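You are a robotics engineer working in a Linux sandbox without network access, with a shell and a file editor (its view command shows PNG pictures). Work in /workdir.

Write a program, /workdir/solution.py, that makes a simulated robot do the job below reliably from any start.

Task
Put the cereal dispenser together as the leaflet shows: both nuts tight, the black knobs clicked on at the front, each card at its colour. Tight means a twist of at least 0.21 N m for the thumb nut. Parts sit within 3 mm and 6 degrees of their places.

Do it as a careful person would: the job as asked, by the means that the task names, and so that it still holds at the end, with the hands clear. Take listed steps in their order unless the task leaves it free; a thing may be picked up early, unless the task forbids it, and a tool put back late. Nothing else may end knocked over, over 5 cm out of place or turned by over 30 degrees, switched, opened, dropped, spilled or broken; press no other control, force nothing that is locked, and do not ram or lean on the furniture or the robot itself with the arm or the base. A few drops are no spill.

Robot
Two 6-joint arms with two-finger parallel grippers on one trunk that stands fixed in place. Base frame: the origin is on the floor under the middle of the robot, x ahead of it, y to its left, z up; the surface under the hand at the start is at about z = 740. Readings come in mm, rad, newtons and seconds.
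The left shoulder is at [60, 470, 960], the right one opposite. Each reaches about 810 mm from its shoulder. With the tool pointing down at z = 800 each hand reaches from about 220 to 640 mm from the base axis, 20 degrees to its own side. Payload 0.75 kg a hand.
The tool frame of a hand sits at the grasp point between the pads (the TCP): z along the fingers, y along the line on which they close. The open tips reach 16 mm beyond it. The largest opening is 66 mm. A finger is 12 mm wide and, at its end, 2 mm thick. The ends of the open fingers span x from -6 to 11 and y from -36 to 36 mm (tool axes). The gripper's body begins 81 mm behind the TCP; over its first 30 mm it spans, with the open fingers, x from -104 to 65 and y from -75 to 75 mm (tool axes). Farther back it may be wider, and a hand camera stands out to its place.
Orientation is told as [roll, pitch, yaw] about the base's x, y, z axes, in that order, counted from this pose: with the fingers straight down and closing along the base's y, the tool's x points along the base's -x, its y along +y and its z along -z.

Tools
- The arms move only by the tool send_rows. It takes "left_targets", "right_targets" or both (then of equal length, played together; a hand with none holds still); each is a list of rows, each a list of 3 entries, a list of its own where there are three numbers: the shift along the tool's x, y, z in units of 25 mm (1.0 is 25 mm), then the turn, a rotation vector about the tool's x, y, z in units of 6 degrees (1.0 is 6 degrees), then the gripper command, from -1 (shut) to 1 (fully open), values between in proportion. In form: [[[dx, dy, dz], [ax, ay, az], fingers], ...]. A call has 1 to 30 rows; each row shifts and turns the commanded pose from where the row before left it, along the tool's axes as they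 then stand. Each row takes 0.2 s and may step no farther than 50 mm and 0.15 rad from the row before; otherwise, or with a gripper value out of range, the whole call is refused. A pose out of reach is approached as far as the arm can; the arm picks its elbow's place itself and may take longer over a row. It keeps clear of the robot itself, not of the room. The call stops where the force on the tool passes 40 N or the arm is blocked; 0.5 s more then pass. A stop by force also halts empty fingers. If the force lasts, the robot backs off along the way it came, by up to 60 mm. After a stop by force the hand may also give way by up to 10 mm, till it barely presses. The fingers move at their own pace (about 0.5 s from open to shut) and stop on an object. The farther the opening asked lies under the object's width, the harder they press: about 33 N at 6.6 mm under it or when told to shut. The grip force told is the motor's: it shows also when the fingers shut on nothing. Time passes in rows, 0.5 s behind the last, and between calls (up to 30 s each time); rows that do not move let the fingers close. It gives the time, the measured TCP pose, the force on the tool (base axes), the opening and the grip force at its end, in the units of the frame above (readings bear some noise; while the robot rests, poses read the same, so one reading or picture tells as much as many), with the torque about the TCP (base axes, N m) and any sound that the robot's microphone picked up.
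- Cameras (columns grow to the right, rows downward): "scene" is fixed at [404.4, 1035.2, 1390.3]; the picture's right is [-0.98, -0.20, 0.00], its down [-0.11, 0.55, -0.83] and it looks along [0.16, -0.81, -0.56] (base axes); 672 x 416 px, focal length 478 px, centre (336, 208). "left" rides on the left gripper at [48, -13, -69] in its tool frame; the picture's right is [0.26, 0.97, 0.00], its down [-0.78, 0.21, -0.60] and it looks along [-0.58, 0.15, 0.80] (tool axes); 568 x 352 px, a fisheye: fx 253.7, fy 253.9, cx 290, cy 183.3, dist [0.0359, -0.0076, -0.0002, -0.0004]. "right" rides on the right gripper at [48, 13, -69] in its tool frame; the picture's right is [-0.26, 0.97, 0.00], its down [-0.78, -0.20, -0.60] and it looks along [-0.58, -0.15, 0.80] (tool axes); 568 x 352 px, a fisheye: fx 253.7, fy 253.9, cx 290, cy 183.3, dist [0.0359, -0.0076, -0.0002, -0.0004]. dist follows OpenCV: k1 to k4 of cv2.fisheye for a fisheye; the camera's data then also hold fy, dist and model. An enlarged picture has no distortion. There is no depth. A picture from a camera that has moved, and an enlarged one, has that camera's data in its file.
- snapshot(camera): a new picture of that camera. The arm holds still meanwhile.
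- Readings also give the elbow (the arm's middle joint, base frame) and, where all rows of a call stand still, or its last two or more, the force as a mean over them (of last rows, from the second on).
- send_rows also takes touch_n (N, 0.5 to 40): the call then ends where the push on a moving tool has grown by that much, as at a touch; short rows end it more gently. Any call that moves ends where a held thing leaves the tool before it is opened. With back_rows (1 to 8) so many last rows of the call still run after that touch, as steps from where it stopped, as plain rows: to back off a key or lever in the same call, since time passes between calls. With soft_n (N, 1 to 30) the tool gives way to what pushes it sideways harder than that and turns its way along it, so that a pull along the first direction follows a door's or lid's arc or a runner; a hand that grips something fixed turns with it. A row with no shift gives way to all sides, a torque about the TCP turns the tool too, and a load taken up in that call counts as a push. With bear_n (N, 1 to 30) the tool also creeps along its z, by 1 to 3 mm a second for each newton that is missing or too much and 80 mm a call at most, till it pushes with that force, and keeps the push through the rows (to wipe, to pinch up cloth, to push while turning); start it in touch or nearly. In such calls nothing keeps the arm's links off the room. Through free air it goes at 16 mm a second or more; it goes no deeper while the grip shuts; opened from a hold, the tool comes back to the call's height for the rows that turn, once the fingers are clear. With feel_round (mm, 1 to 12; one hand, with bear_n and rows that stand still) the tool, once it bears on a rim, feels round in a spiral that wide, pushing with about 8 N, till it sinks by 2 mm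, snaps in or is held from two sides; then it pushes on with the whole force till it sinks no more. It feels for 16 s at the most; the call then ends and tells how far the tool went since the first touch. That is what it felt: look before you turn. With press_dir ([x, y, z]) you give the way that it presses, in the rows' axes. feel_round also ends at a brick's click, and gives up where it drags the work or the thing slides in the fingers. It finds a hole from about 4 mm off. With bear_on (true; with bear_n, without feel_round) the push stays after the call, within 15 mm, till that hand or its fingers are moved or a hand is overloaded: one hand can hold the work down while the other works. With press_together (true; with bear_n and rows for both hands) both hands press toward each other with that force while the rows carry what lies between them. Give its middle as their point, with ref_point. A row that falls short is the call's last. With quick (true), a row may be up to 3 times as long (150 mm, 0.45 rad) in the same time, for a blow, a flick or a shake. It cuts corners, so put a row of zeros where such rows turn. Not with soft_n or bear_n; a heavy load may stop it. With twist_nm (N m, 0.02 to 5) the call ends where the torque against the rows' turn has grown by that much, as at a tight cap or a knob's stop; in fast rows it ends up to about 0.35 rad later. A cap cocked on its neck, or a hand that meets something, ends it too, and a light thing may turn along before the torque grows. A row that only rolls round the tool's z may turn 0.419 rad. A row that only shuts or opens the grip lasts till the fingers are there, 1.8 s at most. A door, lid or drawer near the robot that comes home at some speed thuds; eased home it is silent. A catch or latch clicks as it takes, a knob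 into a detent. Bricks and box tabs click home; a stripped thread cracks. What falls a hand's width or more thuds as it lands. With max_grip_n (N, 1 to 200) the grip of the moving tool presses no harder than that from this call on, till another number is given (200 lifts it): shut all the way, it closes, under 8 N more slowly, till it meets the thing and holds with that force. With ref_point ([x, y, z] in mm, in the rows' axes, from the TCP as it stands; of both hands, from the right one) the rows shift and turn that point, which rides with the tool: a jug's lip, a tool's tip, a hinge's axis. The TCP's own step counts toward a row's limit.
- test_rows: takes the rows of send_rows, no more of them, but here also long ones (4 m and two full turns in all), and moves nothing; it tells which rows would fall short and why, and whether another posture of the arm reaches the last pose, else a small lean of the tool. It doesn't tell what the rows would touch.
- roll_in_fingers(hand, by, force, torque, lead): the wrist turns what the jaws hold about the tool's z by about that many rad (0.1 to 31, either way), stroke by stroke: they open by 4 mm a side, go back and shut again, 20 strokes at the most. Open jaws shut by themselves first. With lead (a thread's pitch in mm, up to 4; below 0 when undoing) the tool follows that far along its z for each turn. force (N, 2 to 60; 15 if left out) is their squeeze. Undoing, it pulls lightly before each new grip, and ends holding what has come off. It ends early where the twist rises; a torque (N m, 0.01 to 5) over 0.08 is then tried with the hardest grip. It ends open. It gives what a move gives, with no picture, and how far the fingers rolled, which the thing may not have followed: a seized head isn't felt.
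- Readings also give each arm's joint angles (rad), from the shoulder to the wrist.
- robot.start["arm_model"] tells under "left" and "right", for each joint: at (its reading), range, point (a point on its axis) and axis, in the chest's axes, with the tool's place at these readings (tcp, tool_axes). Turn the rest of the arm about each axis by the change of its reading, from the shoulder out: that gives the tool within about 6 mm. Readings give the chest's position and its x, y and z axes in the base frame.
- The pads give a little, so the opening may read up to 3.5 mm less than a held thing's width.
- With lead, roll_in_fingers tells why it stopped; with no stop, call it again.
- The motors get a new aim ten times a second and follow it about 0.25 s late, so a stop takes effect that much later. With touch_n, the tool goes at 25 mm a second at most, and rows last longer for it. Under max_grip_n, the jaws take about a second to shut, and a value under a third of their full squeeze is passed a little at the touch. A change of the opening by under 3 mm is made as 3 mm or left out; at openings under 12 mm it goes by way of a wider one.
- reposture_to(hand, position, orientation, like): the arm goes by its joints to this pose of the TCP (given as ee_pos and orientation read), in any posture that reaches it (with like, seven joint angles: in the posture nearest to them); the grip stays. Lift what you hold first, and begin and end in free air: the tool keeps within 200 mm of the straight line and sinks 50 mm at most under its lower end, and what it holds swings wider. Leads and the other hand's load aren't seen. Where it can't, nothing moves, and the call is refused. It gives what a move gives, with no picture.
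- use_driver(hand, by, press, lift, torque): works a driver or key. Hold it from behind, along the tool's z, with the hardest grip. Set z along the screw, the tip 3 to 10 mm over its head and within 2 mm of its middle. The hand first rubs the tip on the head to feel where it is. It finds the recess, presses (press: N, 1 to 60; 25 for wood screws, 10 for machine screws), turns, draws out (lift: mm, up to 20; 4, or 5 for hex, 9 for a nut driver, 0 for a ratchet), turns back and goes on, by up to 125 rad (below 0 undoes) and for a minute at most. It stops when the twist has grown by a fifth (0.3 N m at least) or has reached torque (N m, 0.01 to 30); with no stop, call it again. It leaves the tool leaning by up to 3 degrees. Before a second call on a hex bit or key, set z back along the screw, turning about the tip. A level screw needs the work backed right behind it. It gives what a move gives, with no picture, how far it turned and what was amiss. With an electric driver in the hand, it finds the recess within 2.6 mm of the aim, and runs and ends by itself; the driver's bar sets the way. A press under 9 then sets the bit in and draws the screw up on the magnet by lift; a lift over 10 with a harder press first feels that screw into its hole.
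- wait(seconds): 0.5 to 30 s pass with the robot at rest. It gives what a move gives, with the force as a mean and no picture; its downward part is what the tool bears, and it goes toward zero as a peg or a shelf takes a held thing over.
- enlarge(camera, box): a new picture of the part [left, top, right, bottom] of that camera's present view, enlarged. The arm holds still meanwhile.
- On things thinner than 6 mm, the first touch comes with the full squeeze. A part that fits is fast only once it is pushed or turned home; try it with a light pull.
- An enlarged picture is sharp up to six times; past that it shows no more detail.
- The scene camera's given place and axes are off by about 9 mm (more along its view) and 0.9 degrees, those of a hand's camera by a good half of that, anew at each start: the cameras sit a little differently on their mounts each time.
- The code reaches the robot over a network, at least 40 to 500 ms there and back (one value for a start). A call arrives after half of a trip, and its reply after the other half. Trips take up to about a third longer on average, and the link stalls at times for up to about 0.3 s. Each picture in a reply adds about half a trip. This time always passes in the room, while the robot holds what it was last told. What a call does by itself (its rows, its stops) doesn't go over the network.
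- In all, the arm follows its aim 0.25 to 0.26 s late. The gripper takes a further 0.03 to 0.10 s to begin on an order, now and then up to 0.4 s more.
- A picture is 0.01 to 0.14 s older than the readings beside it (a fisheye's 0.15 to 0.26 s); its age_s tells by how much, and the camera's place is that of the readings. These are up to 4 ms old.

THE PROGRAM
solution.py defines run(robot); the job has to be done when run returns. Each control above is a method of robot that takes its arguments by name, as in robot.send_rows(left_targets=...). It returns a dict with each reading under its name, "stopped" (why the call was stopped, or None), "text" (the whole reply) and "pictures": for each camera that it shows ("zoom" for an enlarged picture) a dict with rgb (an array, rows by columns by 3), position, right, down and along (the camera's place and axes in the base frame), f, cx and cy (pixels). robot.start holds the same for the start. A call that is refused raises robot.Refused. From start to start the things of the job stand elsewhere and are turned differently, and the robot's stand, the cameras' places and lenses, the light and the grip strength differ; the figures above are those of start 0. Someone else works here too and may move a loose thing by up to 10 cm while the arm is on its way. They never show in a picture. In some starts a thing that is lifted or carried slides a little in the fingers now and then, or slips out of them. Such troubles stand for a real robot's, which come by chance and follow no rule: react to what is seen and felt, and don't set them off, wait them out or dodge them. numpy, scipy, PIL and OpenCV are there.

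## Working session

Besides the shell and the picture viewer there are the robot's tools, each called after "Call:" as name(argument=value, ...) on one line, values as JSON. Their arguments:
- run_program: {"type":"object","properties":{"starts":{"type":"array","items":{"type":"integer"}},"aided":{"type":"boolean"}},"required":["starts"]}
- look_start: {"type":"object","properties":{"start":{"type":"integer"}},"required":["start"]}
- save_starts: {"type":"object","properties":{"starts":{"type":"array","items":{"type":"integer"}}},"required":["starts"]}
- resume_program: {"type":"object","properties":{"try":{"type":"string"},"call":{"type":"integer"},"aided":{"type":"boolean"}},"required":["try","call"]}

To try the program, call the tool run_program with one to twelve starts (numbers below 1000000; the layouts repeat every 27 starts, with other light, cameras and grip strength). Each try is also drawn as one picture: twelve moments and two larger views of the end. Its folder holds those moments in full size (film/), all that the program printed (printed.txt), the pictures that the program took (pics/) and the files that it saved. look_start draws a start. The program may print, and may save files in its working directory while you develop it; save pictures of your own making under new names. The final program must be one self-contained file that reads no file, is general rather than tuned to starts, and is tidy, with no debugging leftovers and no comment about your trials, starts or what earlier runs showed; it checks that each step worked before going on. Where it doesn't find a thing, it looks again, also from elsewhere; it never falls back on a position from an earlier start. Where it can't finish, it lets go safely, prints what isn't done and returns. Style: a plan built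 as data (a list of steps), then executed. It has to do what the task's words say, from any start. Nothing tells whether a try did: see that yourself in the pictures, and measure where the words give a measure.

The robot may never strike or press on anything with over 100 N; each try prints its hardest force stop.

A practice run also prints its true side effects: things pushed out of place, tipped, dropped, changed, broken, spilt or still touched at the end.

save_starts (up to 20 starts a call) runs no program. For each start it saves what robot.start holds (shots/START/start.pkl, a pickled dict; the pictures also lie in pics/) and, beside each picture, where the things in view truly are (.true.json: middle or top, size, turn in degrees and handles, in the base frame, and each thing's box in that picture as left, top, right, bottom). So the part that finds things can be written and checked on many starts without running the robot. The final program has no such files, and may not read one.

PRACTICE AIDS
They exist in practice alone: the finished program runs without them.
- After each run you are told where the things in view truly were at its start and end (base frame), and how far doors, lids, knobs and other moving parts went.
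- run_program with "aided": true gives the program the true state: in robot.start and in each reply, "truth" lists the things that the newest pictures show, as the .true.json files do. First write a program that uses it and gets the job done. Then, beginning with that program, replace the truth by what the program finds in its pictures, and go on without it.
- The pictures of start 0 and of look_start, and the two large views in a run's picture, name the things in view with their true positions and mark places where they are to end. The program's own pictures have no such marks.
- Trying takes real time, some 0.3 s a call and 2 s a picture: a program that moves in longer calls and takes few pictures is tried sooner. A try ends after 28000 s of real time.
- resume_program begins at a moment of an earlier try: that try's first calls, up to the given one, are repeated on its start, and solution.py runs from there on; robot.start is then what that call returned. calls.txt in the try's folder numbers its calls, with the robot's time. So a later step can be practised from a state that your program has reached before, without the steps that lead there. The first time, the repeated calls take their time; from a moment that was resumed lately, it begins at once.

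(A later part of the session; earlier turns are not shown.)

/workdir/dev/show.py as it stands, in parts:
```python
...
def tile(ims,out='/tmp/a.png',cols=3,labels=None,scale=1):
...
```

```bash
cd /workdir && cat dev/base.py dev/lib.py dev/show.py dev/pmodels.py dev/measure.py dev/lay.py
```

```text
import math, time, pickle
import numpy as np
from scipy.spatial.transform import Rotation
DOWN=np.diag([-1.,1.,-1.])
def rx(a): c,s=math.cos(a),math.sin(a); return np.array([[1,0,0],[0,c,-s],[0,s,c]])
def ry(a): c,s=math.cos(a),math.sin(a); return np.array([[c,0,s],[0,1,0],[-s,0,c]])
def rz(a): c,s=math.cos(a),math.sin(a); return np.array([[c,-s,0],[s,c,0],[0,0,1]])
def pose(p=(0,0,0),R=None):
    T=np.eye(4); T[:3,3]=p
    if R is not None: T[:3,:3]=R
    return T
def inv(T): return pose(-T[:3,:3].T@T[:3,3],T[:3,:3].T)
def rotvec(R): return Rotation.from_matrix(R).as_rotvec()
def rot(v): return Rotation.from_rotvec(v).as_matrix()
def wrap(a): return (a+math.pi)%(2*math.pi)-math.pi
UP=math.hypot(300,60); BEND=math.atan2(60,300); FORE=300.; HAND=199.7
LO=np.array([-3.05,-1.81,0.25,-3.05,-1.83,-3.05]); HI=np.array([3.05,1.22,3.1,3.05,2.19,3.05])
SGN={'left':-1,'right':1}
def shoulder(side): return np.array([60.,-470.*SGN[side],960.])
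def fk(side,q):
    s=SGN[side]; R=rz(s*q[0])
    e=shoulder(side)+R@ry(q[1])@[60,0,300]
    R=R@ry(q[1]+q[2]); w=e+R[:,2]*FORE
    R=R@rz(s*q[3])@ry(q[4])@rz(s*q[5])
    return pose(w+R[:,2]*HAND,R)
def ik(side,T):
    s=SGN[side]; w=T[:3,3]-T[:3,2]*HAND-shoulder(side)
    r=math.hypot(w[0],w[1]); d=math.hypot(r,w[2])
    c=(d*d-UP*UP-FORE*FORE)/(2*UP*FORE)
    if abs(c)>1: return None
    b=math.acos(c); a=math.atan2(r,w[2])-math.atan2(FORE*math.sin(b),UP+FORE*c)
    q1=math.atan2(w[1],w[0]); q2=a-BEND; q3=b+BEND
    M=(rz(q1)@ry(q2+q3)).T@T[:3,:3]
    q5=math.acos(max(-1,min(1,M[2,2]))); q4=math.atan2(M[1,2],M[0,2]); q6=math.atan2(M[2,1],-M[2,0])
    q=np.array([s*q1,q2,q3,s*q4,q5,s*q6])
    return q if np.all(q>=LO) and np.all(q<=HI) else None
def tool(p,yaw=0,pitch=0,roll=0):
    """pitch>0 leans the fingers forward (away from the camera side)."""
    return pose(p,rz(yaw)@ry(-pitch)@rx(roll)@DOWN)
class Arm:
    def __init__(s,robot,side):
        s.robot=robot; s.side=side; s.take(robot.start); s.cmd=s.T.copy(); s.grip=min(1,s.width/33-1)
    def take(s,r):
        k=s.side; s.r=r
        a=r[k+'_orientation']; s.T=pose(r[k+'_ee_pos'],rz(a[2])@ry(a[1])@rx(a[0])@DOWN)
        s.q=np.delete(np.array(r[k+'_joint angles']),2); s.width=r[k+'_gripper_width']; s.force=np.array(r[k+'_ft_force']); s.torque=np.array(r[k+'_torque'])
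    def send(s,poses,grip=None,**kw):
        if grip is not None: s.grip=grip
        for i in range(0,len(poses),30):
            rows=[]; c=s.cmd
            for T in poses[i:i+30]:
                D=inv(c)@T; rows.append([list(D[:3,3]/25),list(np.degrees(rotvec(D[:3,:3]))/6),float(s.grip)]); c=T
            r=s.robot.send_rows(**{s.side+'_targets':rows},**kw); s.take(r); s.cmd=c
            if r['stopped']:
                print('STOP',r['stopped']); s.cmd=s.T.copy(); break
        return r
    def line(s,T,step=40,**kw):
        D=inv(s.cmd)@T; v=rotvec(D[:3,:3]); n=max(1,math.ceil(np.linalg.norm(D[:3,3])/step),math.ceil(np.linalg.norm(v)/(0.14*step/45)))
        return s.send([s.cmd@pose(D[:3,3]*k/n,rot(v*k/n)) for k in range(1,n+1)],**kw)
    def joint(s,T,**kw):
        q0=ik(s.side,s.cmd); q1=ik(s.side,T)
        if q0 is None: q0=s.q
        assert q1 is not None,'unreachable'
        n=1
        while True:
            P=[fk(s.side,q0+(q1-q0)*k/n) for k in range(1,n+1)]
            ok=all(np.linalg.norm(a[:3,3]-b[:3,3])<45 and np.linalg.norm(rotvec(a[:3,:3].T@b[:3,:3]))<0.14 for a,b in zip([s.cmd]+P,P))
            if ok or n>200: break
            n+=1
        return s.send(P,**kw)
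CAM={'left':pose([48,-13,-69],np.array([[0.26,0.97,0],[-.78,.21,-.6],[-.58,.15,.8]]).T),'right':pose([48,13,-69],np.array([[-0.26,0.97,0],[-.78,-.2,-.6],[-.58,-.15,.8]]).T)}
def campose(p):
    R=np.array([p['right'],p['down'],p['along']]).T; U,_,V=np.linalg.svd(R); return pose(p['position'],U@V)
def project(p,X,C=None):
    C=campose(p) if C is None else C
    Y=(np.atleast_2d(X)-C[:3,3])@C[:3,:3]
    if 'dist' in p:
        r=np.hypot(Y[:,0],Y[:,1])+1e-9; th=np.arctan2(r,Y[:,2]); k=p['dist']; t2=th*th
        d=th*(1+t2*(k[0]+t2*(k[1]+t2*(k[2]+t2*k[3]))))/r
        return np.c_[p['f']*d*Y[:,0]+p['cx'],p['fy']*d*Y[:,1]+p['cy']]
    return np.c_[p['f']*Y[:,0]/Y[:,2]+p['cx'],p['f']*Y[:,1]/Y[:,2]+p['cy']]
import os,glob,sys,pickle,time,json
os.environ['OPENBLAS_NUM_THREADS']='1'
for _f in sorted(glob.glob('/workdir/src/[a-z]_*.py')):
    exec(compile(open(_f).read(),_f,'exec'))
from show import tile
np.set_printoptions(precision=2,suppress=True,linewidth=160)
def overlay(view,bodies,others=(),col=(0,255,0),im=None,most=2500,up=1):
    if im is None: im=cv2.resize(view.rgb,None,fx=up,fy=up,interpolation=cv2.INTER_CUBIC) if up>1 else view.rgb.copy()
    p,_=view.edge_points(bodies,others,most)
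    if len(p):
        for u in np.rint((view.project(p)+.5)*up-.5).astype(int):
            if 0<=u[1]<im.shape[0] and 0<=u[0]<im.shape[1]: im[u[1],u[0]]=col
    return im
import numpy as np, cv2
def tile(ims,out='/tmp/a.png',cols=3,labels=None,scale=1):
    ims=[cv2.resize(i,None,fx=scale,fy=scale,interpolation=cv2.INTER_AREA if scale<1 else cv2.INTER_CUBIC) if scale!=1 else i for i in ims]
    h=max(i.shape[0] for i in ims);w=max(i.shape[1] for i in ims);rows=(len(ims)+cols-1)//cols
    m=np.zeros((h*rows,w*cols,3),np.uint8)
    for k,i in enumerate(ims):
        if i.ndim==2: i=np.dstack([i]*3)
        y,x=k//cols*h,k%cols*w; m[y:y+i.shape[0],x:x+i.shape[1]]=i
        if labels: cv2.putText(m,str(labels[k]),(x+4,y+16),0,0.5,(0,0,0),3); cv2.putText(m,str(labels[k]),(x+4,y+16),0,0.5,(255,255,0),1)
    cv2.imwrite(out,m[:,:,::-1])
from lib import *
G={}
def stand(p):
    s=Shape(); L=143; f=-65; h=p['h']; hl=p['hl']; yl=p['yl']; py=p['py']
    s.loop(rect(L,65,0)); s.loop(rect(L,(yl+65)/2,hl,0,(yl-65)/2))
    for x in(-L,L):
        s.line((x,yl,h),(x,65,h)); s.line((x,65,0),(x,65,h)); s.line((x,f,0),(x,f,hl))
    s.line((-L,65,h),(L,65,h)); s.outline+=[((-L,65,12),(L,65,12)),((-L,f,12),(L,f,12)),((L,f,12),(L,65,12)),((-L,f,12),(-L,65,12))]
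    s.loop(rect(p['rx'],p['ry'],h,0,p['rc'])); s.loop(rect(p['rx'],p['ry'],p['rz'],0,p['rc']))
    s.block(-L,L,f,65,0,p['rz']); s.frame(L,65,[(0,p['rx'],p['rc'],p['ry'])],0,h); s.block(-L,L,f,yl,0,hl)
    for k in(-1,1):
        s.loop(rect(p['sx'],p['sy'],hl,k*p['st'],p['sc']))
        s.loop(np.array([(k*p['st']+a*p['lx'],f,z) for a,z in((-1,p['l0']),(1,p['l0']),(1,p['l1']),(-1,p['l1']))]))
        x=k*p['px']; s.rod((x,py,h),(x,py,p['ph']),p['pr']); s.ring((x,py,p['ph']),p['pr']); s.ring((x,py,h),p['pr'])
        s.rod((x,py,p['ph']),(x,py,p['th']),p['tr']); s.ring((x,py,p['th']),p['tr'])
    return s
G['cereal stand']=(stand,dict(h=12,hl=18,yl=-30,py=20,rx=101,ry=29,rc=20,rz=6,sx=28.6,sy=2.5,st=58,sc=-50,lx=28,l0=3,l1=15,px=125,ph=108,pr=9,th=132.5,tr=4),2*math.pi)
def bridge(p):
    s=Shape(); s.loop(rect(141,p['w'],p['h']),True); s.loop(rect(141,p['w'],0)); s.sides(rect(141,p['w'],0),rect(141,p['w'],p['h']))
    for k in(-1,1):
        a,b=rect(p['qx'],p['qy'],p['h'],k*p['st']),rect(p['qx'],p['qy'],0,k*p['st']); s.loop(a,True); s.loop(b); s.sides(a,b); s.ring((k*p['px'],0,p['h']),p['r'])
    s.frame(141,p['w'],[(k*p['st'],p['qx'],0,p['qy']) for k in(-1,1)],0,p['h']); return s
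G['bridge board']=(bridge,dict(w=29.5,h=12,qx=23,qy=23,st=58,px=125,r=4.6),math.pi)
def chute(p):
    s=Shape(); o=29;i=p['i'];H=p['H'];w=p['w'];z0=p['z0'];zs=p['zs']
    for k in(-1,1):
        for r in(o,i):
            s.line((k*r,-r,H),(k*r,r,H)); s.outline.append(s.edges[-1])
            for m in(-1,1):
                s.line((m*w,k*r,H),(m*r,k*r,H)); s.outline.append(s.edges[-1]); s.line((m*w,k*r,H),(m*w,k*r,zs))
            s.line((-w,k*r,zs),(w,k*r,zs))
        s.block(k*i,k*o,-o,o,z0,H); s.block(-o,o,k*i,k*o,z0,zs)
        for m in(-1,1): s.block(m*w,m*o,k*i,k*o,z0,H); s.line((m*w,k*i,H),(m*w,k*o,H))
    s.loop(rect(o,o,z0)); s.sides(rect(o,o,z0),rect(o,o,H)); s.loop(rect(p['b'],p['b'],0)); s.sides(rect(p['b']-.6,p['b']-.6,0),rect(p['t']-.6,p['t']-.6,z0))
    s.loop(rect(p['hole'],p['hole'],p['zf']))
    s.solid(rect(p['b'],p['b'],0),rect(p['t'],p['t'],z0)); s.block(-o,o,-o,o,z0,p['zf']); return s
G['cereal chute']=(chute,dict(i=26,H=84,w=5.5,z0=16,zs=46,b=19,t=21,hole=18,zf=19),math.pi)
def wheel(p):
    s=Shape(); c=p['c']; Y=np.array([0,1.,0]); y0,y1=p['y0'],p['y1']
    for a,b in((-40.5,y0),(y1,40.5)): s.rod((0,a,c),(0,b,c),p['r'])
    s.ring((0,-40.5,c),p['r']-.4,Y); s.ring((0,40.5,c),p['r']-.4,Y)
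    for k in range(6):
        T=pose((0,0,c),ry(k*math.pi/3)); t=p['t']; R=p['R']
        for m in(-1,1):
            P=apply(T,[(p['r'],y0,m*t),(R,y0,m*t),(R,y1,m*t),(p['r'],y1,m*t)])
            for a,b in zip(P,P[1:]): s.line(a,b)
            if k in(0,3) and m==1: s.outline+=[(a*[1,1,0]+[0,0,c],b*[1,1,0]+[0,0,c]) for a,b in zip(P,P[1:])]
        s.solid(apply(T,list(itertools.product((0,R),(y0,y1),(-t,t)))))
    for x in(-1,1): s.outline+=[((x*4.5,-40,c),(x*4.5,y0,c)),((x*11.2,y0,39),(x*11.2,y1,39))]
    return s
G['paddle wheel']=(wheel,dict(c=20,y0=-15,y1=32,r=4.5,t=1.2,R=22.5),2*math.pi)
def hopper(p):
    s=Shape(True); o=48; H=98
    s.loop(rect(o,o,H),True); s.loop(rect(p['i'],p['i'],H),True); s.loop(rect(o,o,p['zs'])); s.sides(rect(o-.6,o-.6,p['zs']),rect(o-.6,o-.6,H))
    s.loop(rect(p['n'],p['n'],p['zn']),True); s.loop(rect(p['ni'],p['ni'],p['zi'])); s.loop(rect(p['b'],p['b'],0),True); s.sides(rect(p['n']-.5,p['n']-.5,p['zn']),rect(o-.6,o-.6,p['zs'])); s.sides(rect(p['b']-.5,p['b']-.5,0),rect(p['n']-.5,p['n']-.5,p['zn']))
    s.block(-o,o,-o,o,0,H); return s
G['cereal hopper']=(hopper,dict(i=45,zs=50,n=25,zn=12,ni=22,zi=0,b=25),math.pi/2)
def lid(p):
    s=Shape(); s.loop(rect(50,50,p['z1']),True); s.loop(rect(50,50,p['z0'])); s.loop(rect(p['b'],p['b'],0)); s.block(-50,50,-50,50,p['z0'],p['z1']); s.block(-p['b'],p['b'],-p['b'],p['b'],0,p['z0'])
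    s.rod((0,0,p['k0']),(0,0,p['k1']),p['r']); s.ring((0,0,p['k1']),p['r'],outline=True); s.ring((0,0,p['k0']),p['r']); s.ring((0,0,32),p['rt']); return s
G['hopper lid']=(lid,dict(z0=6,z1=10,b=44,k0=16,k1=30,r=11,rt=9),math.pi/2)
def nut(p):
    s=Shape(); s.rod((0,0,p['z0']),(0,0,p['h']),p['r']); s.ring((0,0,p['h']),p['r'],outline=True); s.ring((0,0,p['z0']),p['r']); s.ring((0,0,p['h']),p['ri'],outline=True); return s
G['thumb nut']=(nut,dict(z0=4,h=15,r=14.2,ri=4),0)
def knob(p):
    s=Shape(); s.rod((0,0,0),(0,0,p['z1']),p['r']); s.ring((0,0,p['z1']),p['r'],outline=True); s.ring((0,0,0),p['r']); s.ring((0,0,22),p['rt']); return s
G['wheel knob']=(knob,dict(z1=20,r=16,rt=14.3),0)
def pan(p):
    s=Shape(); s.loop(rect(100,28,18),True); s.loop(rect(100-p['t'],28-p['t'],18)); s.loop(rect(100-p['d'],28-p['d'],0)); s.loop(rect(100-p['e'],28-p['e'],p['zf']))
    s.frame(100,28,[(0,100-p['t'],0,28-p['t'])],0.5,18); return s
G['crumb pan']=(pan,dict(t=2,d=1,e=3,zf=2),math.pi)
def rack(p):
    s=Shape(); a,b=rect(p['x'],p['y'],0),rect(p['x'],p['y'],p['h']); s.loop(a); s.loop(b,True); s.sides(a,b); s.solid(a,b)
    for k in(-1,1):
        a,b=rect(28,p['t'],p['h'],0,k*p['d']),rect(28,p['t'],p['H'],0,k*p['d']); s.loop(a); s.loop(b,True); s.sides(a,b); s.solid(a,b)
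    return s
G['rack']=(rack,dict(x=37,y=42,h=16,t=2,d=24,H=47),math.pi)
from pmodels import *
import lay
sys.path.insert(0,'/workdir')
def data(name):
    out=[]
    for run in ['005_start2','005_start12','005_start25','005_start16']+(['007_start12'] if name in('cereal stand','bridge board','crumb pan') else []):
        L=pickle.load(open(f'/workdir/runs/{run}/log.pkl','rb')); L=L[0] if isinstance(L,tuple) else L
        th=lay.layout(int(run.split('start')[1]))
        if name=='rack':
            c=[t for t in th if t['name']=='name card'][:2]; th=[dict(name='rack',centre=list((np.array(c[0]['centre'])+c[1]['centre'])/2),yaw=c[0]['yaw'])]
        for l in L:
            if 'dist' in l['pic']: continue
            if l['tag']==name or (name=='rack' and l['tag']=='name card') or l['tag']=='stand':
                v=View(l['pic'],blinds=BL(l))
                t=min([t for t in th if t['name']==name],key=lambda t:norm(v.project(np.array(t['centre']))-284))
                out.append((v,on_table(*t['centre'][:2],t['yaw']*DEG),l))
    return out
def BL(l):
    s=Shape(); w=l.get('width',66)/2
    for k in(-1,1): s.solid([(x,k*(w+y),z) for x,y,z in[(-4,0,16),(8,0,16),(-4,2,16),(8,2,16),(-25,0,-60),(30,0,-60),(-25,22,-60),(30,22,-60),(-18,24,-40),(24,24,-40)]])
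    import base
    C=inv(l['T'])@View(l['pic']).told
    return [(s,inv(C))]
def run(name,its=4,fix=()):
    f,p,per=G[name]; p=dict(p); D=[]
    for v,T,l in data(name):
        sh=f(p); c=T[:3,3]
        sc,T1=search([v],sh,(c[0]-35,c[0]+35,c[1]-35,c[1]+35),per,1,1.5)[0]
        y=yaw_of(T)+(wrap(yaw_of(T1)-yaw_of(T),per if name not in('cereal stand',) else math.pi) if per else 0)
        if abs(y-yaw_of(T))>.2: y=yaw_of(T)
        T1=on_table(T1[0,3],T1[1,3],y)
        r=fit([v],[(sh,T1)],c,spread(T1,(3,3,6),(3,3,3),c)); D.append([v,r.move@T1,r.match])
    keys=[k for k in p if k not in fix]
    for it in range(its):
        H=np.eye(len(keys))*.02; g=np.zeros(len(keys)); sh=f(p); shs=[f({**p,k:p[k]+.01}) for k in keys]
        med=np.median([d[2] for d in D])
        for d in D:
            v,T,m=d; c=T[:3,3]
            r=fit([v],[(sh,T)],c,spread(T,1.5,1.5,c)); T=d[1]=r.move@T; d[2]=r.match
            if r.match<.8*med: continue
            eye=apply(inv(T),v.T[:3,3]); S=sh.segments(eye); dS=[(x.segments(eye)-S)/.01 for x in shs]
            ln=norm(S[:,1]-S[:,0],axis=1); e=np.concatenate([[i]*max(1,int(l/3)) for i,l in enumerate(ln)]); fr=np.concatenate([(np.arange(max(1,int(l/3)))+.5)/max(1,int(l/3)) for l in ln])[:,None]
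            P=apply(T,S[e,0]*(1-fr)+S[e,1]*fr); ok=v.sees(P,[(sh,T)]); e,fr,P=e[ok],fr[ok],P[ok]
            W=(S[e,1]-S[e,0])@T[:3,:3].T; uv,n,J=v.gauge(P,W,c)
            Jp=np.array([(((x[e,0]*(1-fr)+x[e,1]*fr)@T[:3,:3].T)*J[:,:3]).sum(1) for x in dS]).T
            off,st=v.crossings(uv,n,14,0); px=norm(J[:,:3],axis=1); wd=np.hypot(.7,px*max(.2,.7*.6**it))
            w=(st*np.exp(-.5*(off/wd[:,None])**2))**2; tot=w.sum(1); pull=(w*off).sum(1)/(tot+1e-9); w=tot/(tot+.05)/np.hypot(1,.2*px)**2*.1
            A=np.c_[J,Jp]; HH=(A.T*w)@A+np.diag([.02]*3+[200]*3+[0]*len(keys)); gg=(A.T*w)@pull
            K=np.linalg.solve(HH[:6,:6],HH[:6,6:]); H+=HH[6:,6:]-HH[6:,:6]@K; g+=gg[6:]-K.T@gg[:6]
        dp=np.linalg.solve(H,g)*1.2
        for k,x in zip(keys,dp): p[k]+=x
    print(name,{k:round(float(x),1) for k,x in p.items()},'match',np.round(np.percentile([d[2] for d in D],[10,50,90]),2),len(D))
    return p,D,f(p)
if __name__=='__main__':
    ims=[]
    for name in sys.argv[2:]:
        p,D,sh=run(name,8); D.sort(key=lambda d:-d[2]); n=int(sys.argv[1])
        ims+=[overlay(v,[(sh,T)]) for v,T,m in D[:max(n,len(D)*2//3):max(1,len(D)*2//3//n)][:n]]
    tile(ims,'/tmp/a.png',3)
import json,pickle,numpy as np,cv2,os
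def layout(s):
    th={}
    for ss in (s,s+27,s+54):
      if os.path.exists(f'/workdir/shots/{ss}'):
        for c in('scene','left','right'):
            for t in json.load(open(f'/workdir/shots/{ss}/pics/000_{c}.true.json'))['things']:
                th[(t['name'],tuple(t['centre']))]=t
    return list(th.values())
if __name__=='__main__':
  ims=[]
  for s in range(27):
    im=np.full((280,480,3),255,np.uint8)
    P=lambda x,y:(int(240-y*0.38),int(280-(x-180)*0.38))
    for t in layout(s):
        c=np.array(t['centre'][:2]);a=np.radians(t['yaw']);u=np.array([np.cos(a),np.sin(a)]);v=np.array([-u[1],u[0]])
        sx,sy,sz=t['size']
        if t['tilt']>45: sy=sz
        pts=[P(*(c+i*u*sx/2+j*v*sy/2)) for i,j in((1,1),(1,-1),(-1,-1),(-1,1))]
        col={'cereal stand':(0,0,0),'paddle wheel':(0,0,255),'cereal hopper':(255,128,0),'hopper lid':(80,80,80),'wheel knob':(255,0,255),'name card':(0,180,180),'cereal chute':(0,160,0)}.get(t['name'],(0,100,200))
        cv2.polylines(im,[np.array(pts)],True,col,1)
        if t['name'] in('cereal stand','cereal chute','paddle wheel'): cv2.line(im,P(*c),P(*(c-v*sy*0.7)),col,2)
    cv2.putText(im,f'{s} n={len(layout(s))}',(5,20),0,0.6,(0,0,0))
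    for sg in(1,-1):
        cv2.circle(im,P(60,470*sg),int(650*.38),(200,200,200))
    cv2.rectangle(im,(0,0),(479,279),(0,0,0))
    ims.append(im)
  ims.append(ims[0]*0)
  cv2.imwrite('/tmp/a.png',np.vstack([np.hstack(ims[i*4:i*4+4]) for i in range(7)]))
  import collections
  S=collections.defaultdict(set)
  for s in range(27):
    for t in layout(s): S[t['name']].add((tuple(t['size']),t['tilt'],tuple(t['foot_top_z'])))
  for k,v in S.items(): print(k,v)
```

View /workdir/start0/pics/000_scene.png

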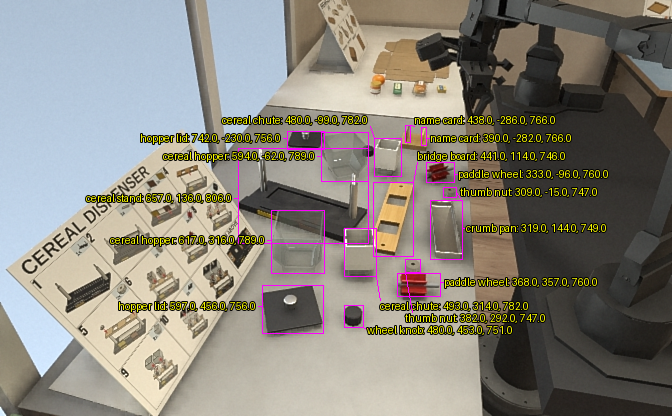

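```bash
cd /workdir && cat solution.py && ls pics | head -30 && cd dev && python lay.py && cat calib2.py && cat ../shots/0/pics/000_scene.true.json | head -c 2500
```

```text
import sys; sys.path.insert(0,'/workdir/dev')
from base import *
def run(robot):
    A={k:Arm(robot,k) for k in('left','right')}
    log=[]
    def shot(a,Xs=(),tag='',boxes=(),fish=True):
        a.take(robot.wait(seconds=0.5))
        p=robot.snapshot(camera=a.side)['pictures'][a.side]
        e=dict(tag=tag,side=a.side,q=a.q,T=a.T,cmd=a.cmd,width=a.width,other=A['right' if a.side=='left' else 'left'].T)
        log.append(dict(e,pic=p)); boxes=list(boxes)
        for X,half in Xs:
            u=project(p,X)[0]; h=half*253/np.linalg.norm(X-p['position'])
            box=[max(0,u[0]-h),max(0,u[1]-h),min(568,u[0]+h),min(352,u[1]+h)]
            if box[2]-box[0]>20 and box[3]-box[1]>20: boxes.append([int(b) for b in box])
        for b in boxes: log.append(dict(e,pic=robot.enlarge(camera=a.side,box=b)['pictures']['zoom']))
    T=robot.start['truth']
    L,R=A['left'],A['right']
    for a in(L,R):
        a.joint(tool([300,-470*SGN[a.side],1050],0,-0.3))
        for g in(1,.4,-.3,-1):
            a.send([a.cmd]*2,grip=g); shot(a,[],'fingers',[[170,90,410,330]])
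        a.send([a.cmd]*2,grip=1)
    rng=np.random.default_rng(0)
    for t in T:
        if t['name'] in('thumb nut','crumb pan','cereal hopper','cereal chute','hopper lid','cereal stand'):
            X=np.array(t['centre']); a=L if X[1]>0 else R; n=0
            if t['name']=='cereal stand': X=X+rz(math.radians(t['yaw']))@[-58,-50,-50]
            for k in range(300):
                v=X-shoulder(a.side); az=math.atan2(v[1],v[0])
                Tt=tool([0,0,0],az+rng.uniform(-1.2,1.2),rng.uniform(.75,.95) if t['name']!='cereal stand' else rng.uniform(-.3,.3))
                Tt[:3,3]=X-Tt[:3,:3]@(np.array([48,13*SGN[a.side],-69])+np.array([-.3,-.08*SGN[a.side],.95])*rng.uniform(200,420))
                q=ik(a.side,Tt)
                if q is None or Tt[2,3]<885 or abs(q[4])<.3 or q[2]<.5 or Tt[0,3]<215: continue
                a.joint(Tt); shot(a,[(X,{'crumb pan':70,'cereal stand':50}.get(t['name'],max(t['size'])*.55+14))],t['name']); n+=1
                if n==2: break
            a.joint(tool([300,-470*SGN[a.side],1050],0,0))
    pickle.dump((log,T),open('log.pkl','wb'))
cereal stand {((286.0, 130.0, 133.0), 0, (740.0, 873.0))}
crumb pan {((200.0, 56.0, 18.0), 0, (740.0, 758.0))}
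bridge board {((282.0, 59.0, 12.0), 0, (740.0, 752.0))}
cereal chute {((58.0, 58.0, 84.0), 0, (740.0, 824.0))}
paddle wheel {((45.0, 40.0, 81.0), 90, (740.0, 780.0))}
cereal hopper {((96.0, 96.0, 98.0), 0, (740.0, 838.0))}
hopper lid {((100.0, 100.0, 32.0), 0, (740.0, 772.0))}
name card {((56.0, 4.0, 42.0), 0, (745.0, 787.0))}
thumb nut {((29.0, 29.0, 15.0), 0, (740.0, 755.0))}
wheel knob {((33.0, 33.0, 22.0), 0, (740.0, 762.0))}
from lib import *
import base
from scipy.optimize import least_squares
out=pickle.load(open('calib.pkl','rb'))
def grav(side,q):
    def U(q):
        T=base.fk(side,q); w=T[:3,3]-T[:3,2]*base.HAND; e=base.shoulder(side)+base.rz(base.SGN[side]*q[0])@base.ry(q[1])@[60,0,300]
        return 9.81e-3*(1.0*(e[2]*.8)+.9*(e[2]+w[2])/2+1.0*(w[2]+T[2,2]*90))
    return np.array([(U(q+1e-4*e)-U(q))/1e-4 for e in np.eye(6)])
for run,OO in out.items():
  for side in('left','right'):
    O=[o for o in OO if o['side']==side]
    for o in O:
        o['g']=grav(side,o['q']); 
        q=base.ik(side,o['T']); o['qq']=q if q is not None else o['q']; o['lag']=base.ik(side,o['cmd'])-o['qq']
    def res(x,use):
        x=x*use; r=[]
        for o in O:
            q=o['qq']+x[:6]*DEG+x[18:24]*o['g']*DEG+x[24:30]*np.tanh(o['lag']/.004)*DEG
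            T=motion(np.r_[x[12:15],x[15:18]*DEG],base.shoulder(side))@base.fk(side,q)@inv(o['T'])@o['told']@pose(x[6:9],rot(x[9:12]*DEG))
            W=o['cam']@inv(T); t=twist_of(W,o['T'][:3,3]); r+=list(t[:3]/.5)+list(t[3:]/DEG/.1)
        return np.r_[r,x/np.array([3]*6+[4]*3+[.5]*3+[2]*3+[.3]*3+[1]*6+[.5]*6)]
    for name,idx in(('off+mount+base',range(18)),('+grav',range(24)),('+lash',range(30))):
        use=np.zeros(30); use[list(idx)]=1
        s=least_squares(res,np.zeros(30),args=(use,)); r=s.fun[:-30].reshape(-1,6)
        print(run,side,name,'rms mm',r[:,:3].std(0)*.5,'deg',r[:,3:].std(0)*.1)
    x=s.x; print('   off',x[:6],'mount',x[6:12],'base',x[12:18],'\n   grav',x[18:24],'lash',x[24:])
    print('   lag rms',np.array([o['lag'] for o in O]).std(0)/DEG, 'mean',np.array([o['lag'] for o in O]).mean(0)/DEG)
{"time_s": 0.0, "things": [{"name": "cereal stand", "centre": [657.0, 136.0, 806.0], "size": [286.0, 130.0, 133.0], "yaw": 164.0, "tilt": 0, "foot_top_z": [740.0, 873.0], "box": [238, 148, 368, 243]}, {"name": "crumb pan", "centre": [319.0, 144.0, 749.0], "size": [200.0, 56.0, 18.0], "yaw": -85.0, "tilt": 0, "foot_top_z": [740.0, 758.0], "box": [430, 200, 462, 259]}, {"name": "bridge board", "centre": [441.0, 114.0, 746.0], "size": [282.0, 59.0, 12.0], "yaw": -94.0, "tilt": 0, "foot_top_z": [740.0, 752.0], "box": [373, 182, 413, 256]}, {"name": "cereal chute", "centre": [493.0, 314.0, 782.0], "size": [58.0, 58.0, 84.0], "yaw": -77.0, "tilt": 0, "foot_top_z": [740.0, 824.0], "box": [344, 228, 376, 276]}, {"name": "paddle wheel", "centre": [368.0, 357.0, 760.0], "size": [45.0, 40.0, 81.0], "yaw": -81.0, "tilt": 90, "foot_top_z": [740.0, 780.0], "box": [397, 273, 440, 296]}, {"name": "cereal hopper", "centre": [617.0, 316.0, 789.0], "size": [96.0, 96.0, 98.0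], "yaw": -171.0, "tilt": 0, "foot_top_z": [740.0, 838.0], "box": [271, 210, 324, 273]}, {"name": "hopper lid", "centre": [597.0, 456.0, 756.0], "size": [100.0, 100.0, 32.0], "yaw": 24.0, "tilt": 0, "foot_top_z": [740.0, 772.0], "box": [262, 285, 323, 333]}, {"name": "cereal chute", "centre": [480.0, -99.0, 782.0], "size": [58.0, 58.0, 84.0], "yaw": -95.0, "tilt": 0, "foot_top_z": [740.0, 824.0], "box": [374, 138, 401, 176]}, {"name": "paddle wheel", "centre": [333.0, -96.0, 760.0], "size": [45.0, 40.0, 81.0], "yaw": -52.0, "tilt": 90, "foot_top_z": [740.0, 780.0], "box": [426, 162, 454, 182]}, {"name": "cereal hopper", "centre": [594.0, -62.0, 789.0], "size": [96.0, 96.0, 98.0], "yaw": 121.0, "tilt": 0, "foot_top_z": [740.0, 838.0], "box": [321, 132, 368, 181]}, {"name": "hopper lid", "centre": [742.0, -230.0, 756.0], "size": [100.0, 100.0, 32.0], "yaw": 96.0, "tilt": 0, "foot_top_z": [740.0, 772.0], "box": [287, 131, 324, 149]}, {"name": "name card", "centre": [390.0, -282.0, 766.0], "size": [56.0, 4.0, 42.0], "yaw": -95.0, "tilt": 0, "foot_top_z": [745.0, 787.0], "box": [421, 127, 426, 145]}, {"name": "name card", "centre": [438.0, -286.0, 766.0], "size": [56.0, 4.0, 42.0], "yaw": -95.0, "tilt": 0, "foot_top_z": [745.0, 787.0], "box": [405, 125, 410, 142]}, {"name": "thumb nut", "centre": [382.0, 292.0, 747.0], "size": [29.0, 29.0, 15.0], "yaw": -89.0, "tilt": 0, "foot_top_z": [740.0, 755.0], "box": [405, 259, 420, 272]}, {"name": "wheel knob", "centre": [480.0, 453.0, 751.0], "size": [33.0, 33.0, 22.0]
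```

View /tmp/a.png

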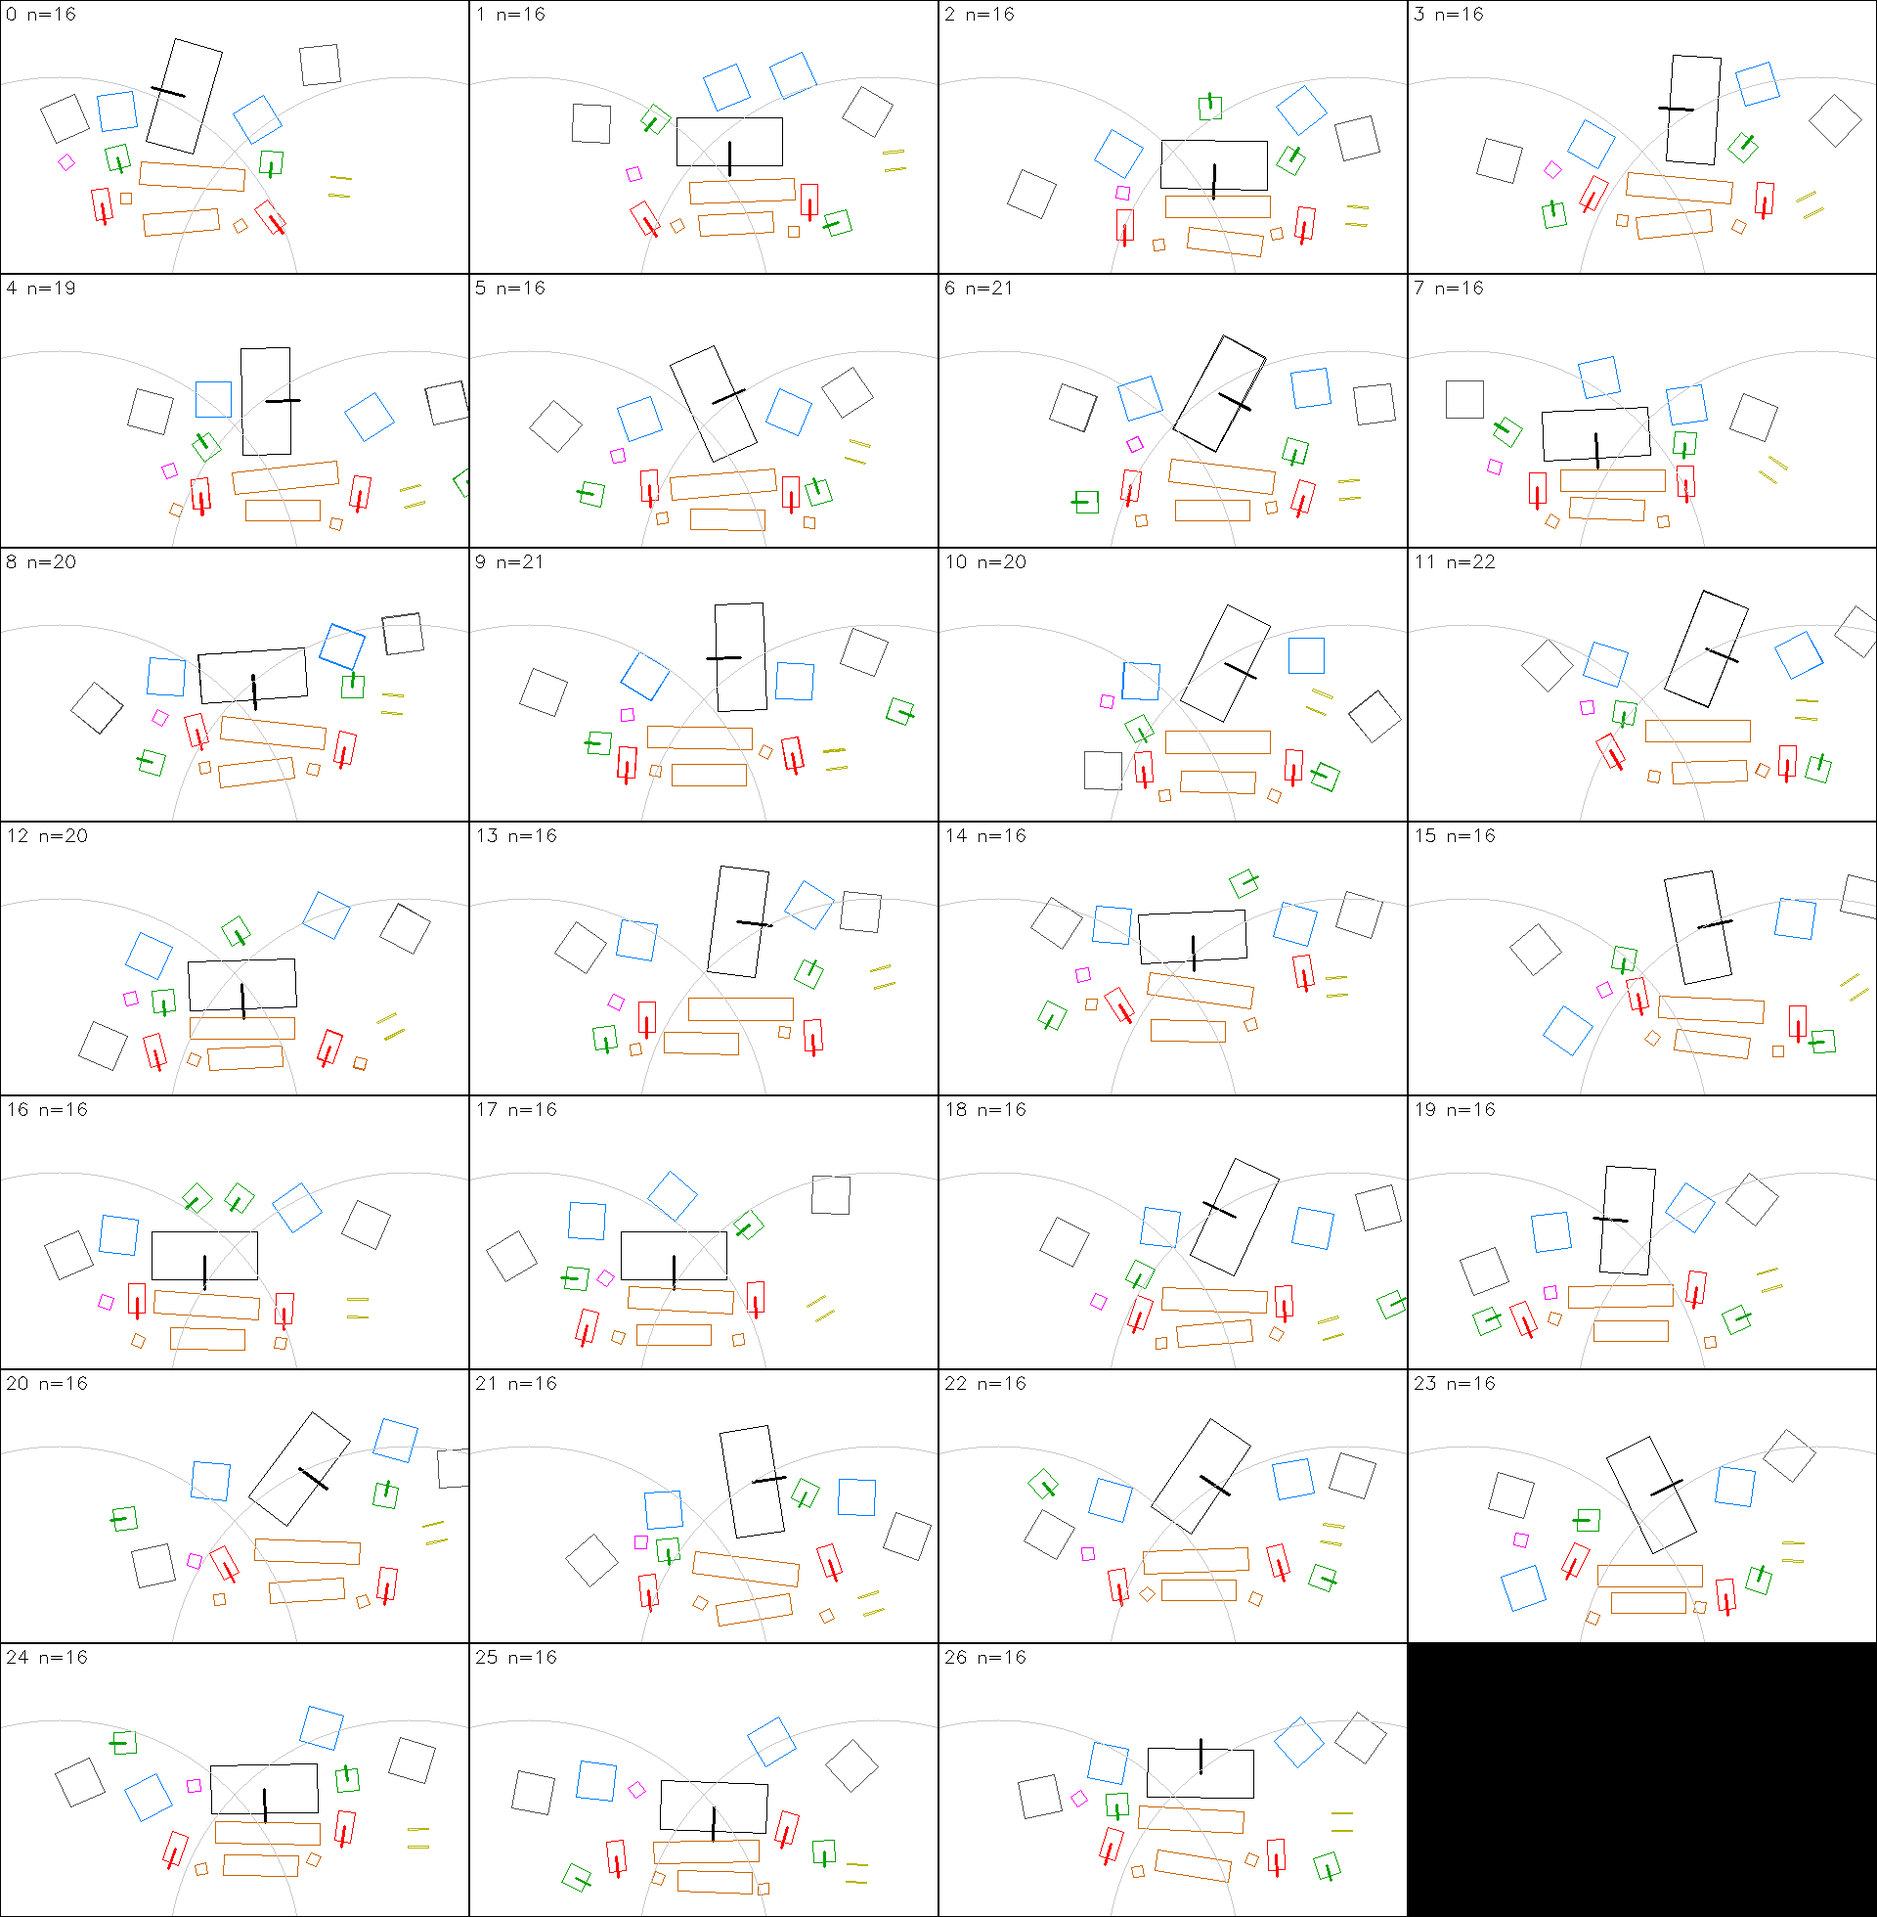

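```bash
cd /workdir && ls runs/003_start0 runs/003_start0/pics runs/004_start0/pics | head -60; cat mont.py
```

```text
runs/003_start0:
calls.txt
film
film.png
pics
printed.txt
solution.py

runs/003_start0/pics:
000_left.json
000_left.png
000_right.json
000_right.png
000_scene.json
000_scene.png
001_zoom.json
001_zoom.png
002_zoom.json
002_zoom.png
003_zoom.json
003_zoom.png
004_zoom.json
004_zoom.png
005_zoom.json
005_zoom.png
006_zoom.json
006_zoom.png
007_zoom.json
007_zoom.png
008_zoom.json
008_zoom.png
009_zoom.json
009_zoom.png
010_zoom.json
010_zoom.png
011_zoom.json
011_zoom.png

runs/004_start0/pics:
000_left.json
000_left.png
000_right.json
000_right.png
000_scene.json
000_scene.png
067_left.json
067_left.png
068_zoom.json
068_zoom.png
069_zoom.json
069_zoom.png
070_zoom.json
070_zoom.png
import sys
from PIL import Image
def mont(files,out,cols=2,scale=1.0):
    ims=[Image.open(f).convert('RGB') for f in files]
    ims=[i.resize((int(i.width*scale),int(i.height*scale)),Image.LANCZOS) for i in ims]
    w=max(i.width for i in ims);h=max(i.height for i in ims)
    rows=(len(ims)+cols-1)//cols
    m=Image.new('RGB',(w*cols,h*rows))
    for k,i in enumerate(ims): m.paste(i,((k%cols)*w,(k//cols)*h))
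    m.save(out)
if __name__=='__main__':
    mont(sys.argv[4:],sys.argv[1],int(sys.argv[2]),float(sys.argv[3]))
```

```bash
cd /workdir && python mont.py /tmp/a.png 3 1.0 runs/003_start0/pics/00[1-9]_zoom.png && ls runs/006_start25/pics runs/007_start52/pics | head -40
```

```text
runs/006_start25/pics:
000_left.json
000_left.png
000_right.json
000_right.png
000_scene.json
000_scene.png
003_left.json
003_left.png
004_zoom.json
004_zoom.png
006_zoom.json
006_zoom.png
007_zoom.json
007_zoom.png
008_zoom.json
008_zoom.png
009_zoom.json
009_zoom.png
014_right.json
014_right.png
031_right.json
031_right.png
032_scene.json
032_scene.png

runs/007_start52/pics:
000_left.json
000_left.png
000_right.json
000_right.png
000_scene.json
000_scene.png
```

View /tmp/a.png

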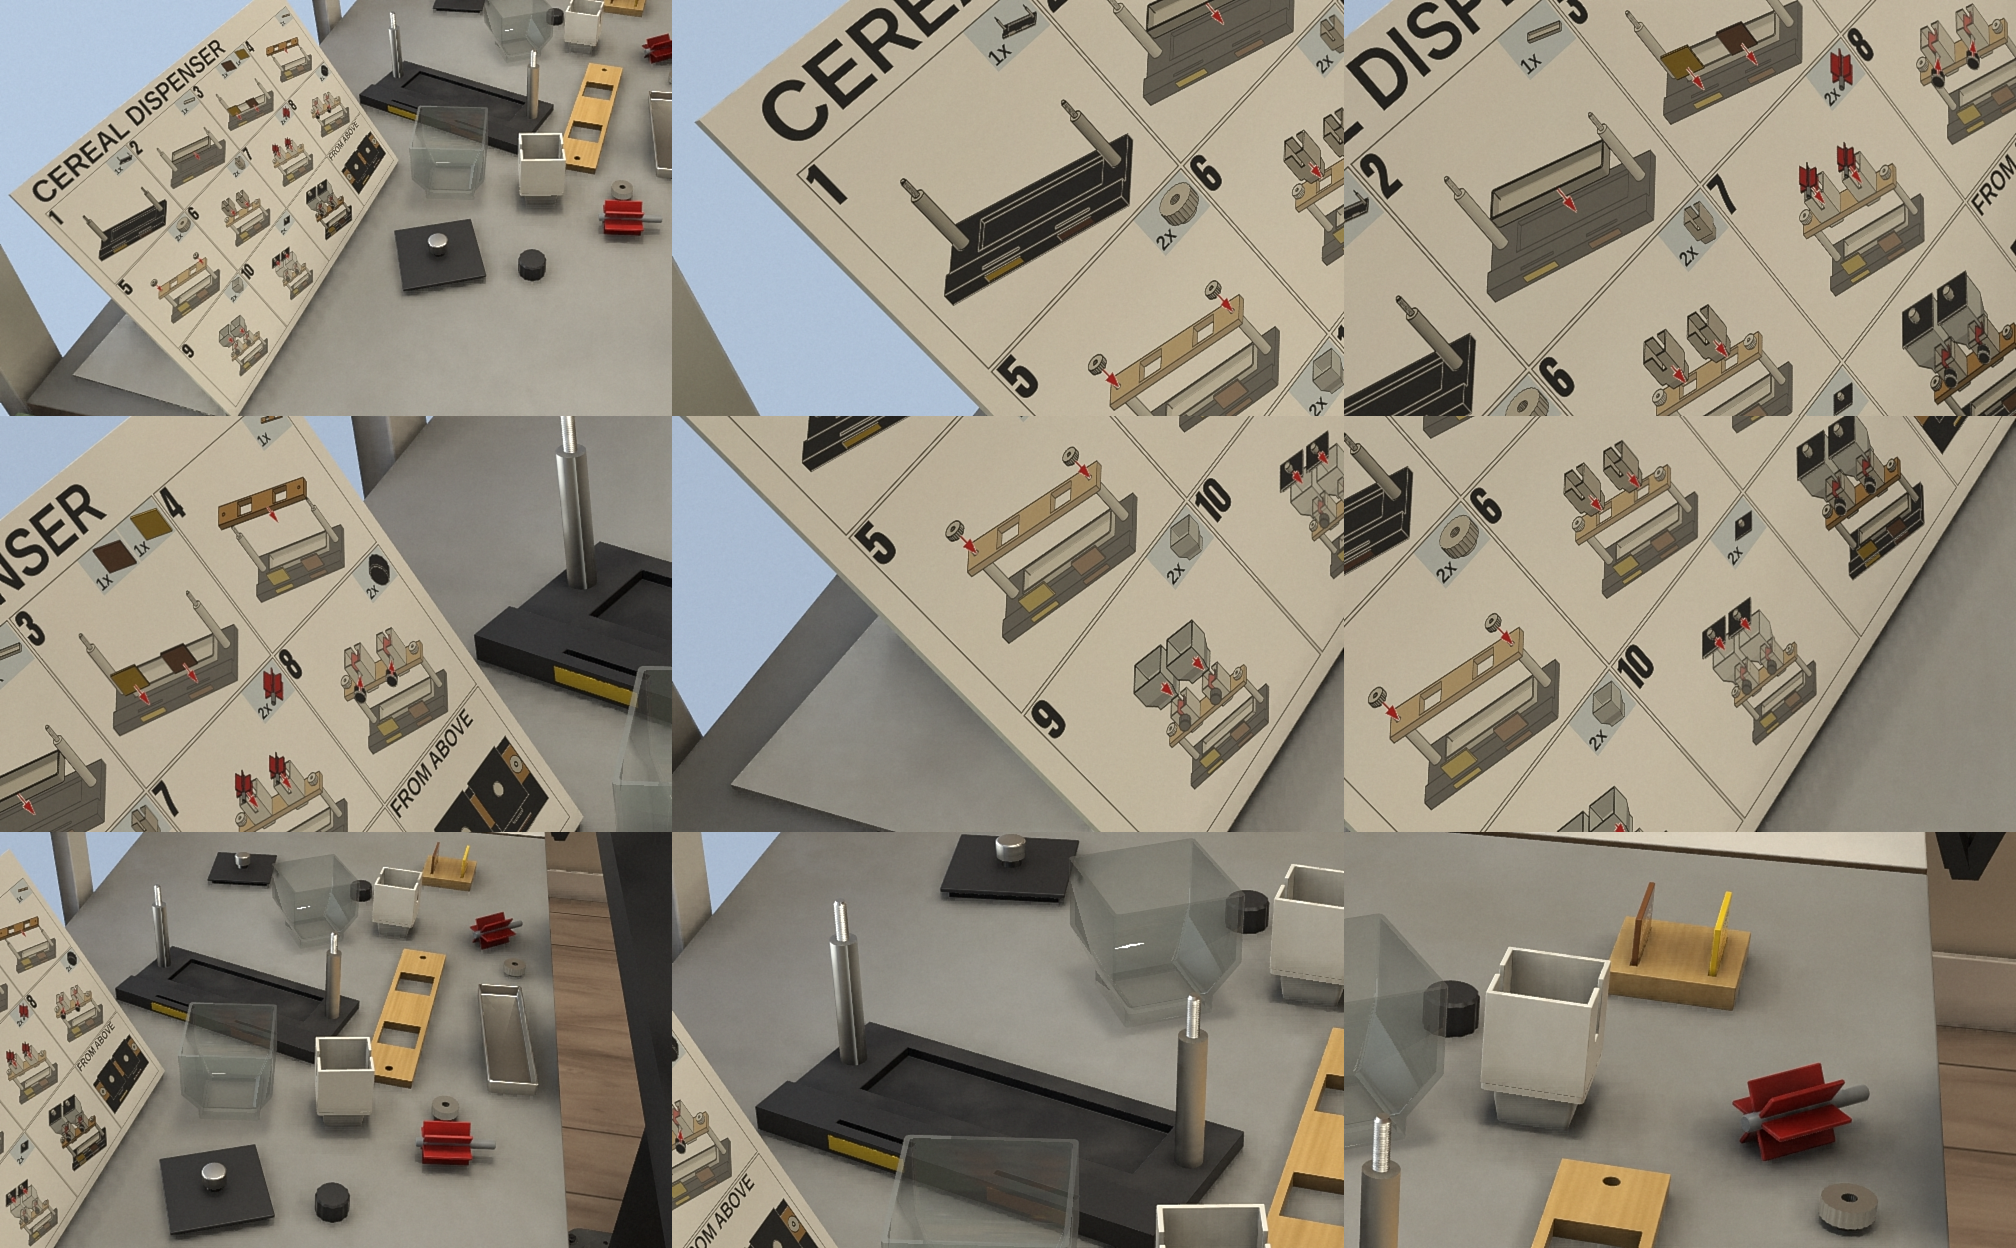

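```bash
cd /workdir/dev && cat > v8.py <<'E'
from measure import *
ims=[];lab=[]
for run in ['008_start14','008_start8']:
    L,T=pickle.load(open(f'/workdir/runs/{run}/log.pkl','rb'))
    for k,l in enumerate(L):
        if 'dist' in l['pic'] or l['tag'] not in sys.argv[1:]: continue
        ims.append(l['pic']['rgb']); lab.append(f'{run[4:]} {k}')
tile(ims,'/tmp/a.png',4,lab,0.8)
E
python v8.py "cereal chute" "crumb pan"
```

```text
(no output)
```

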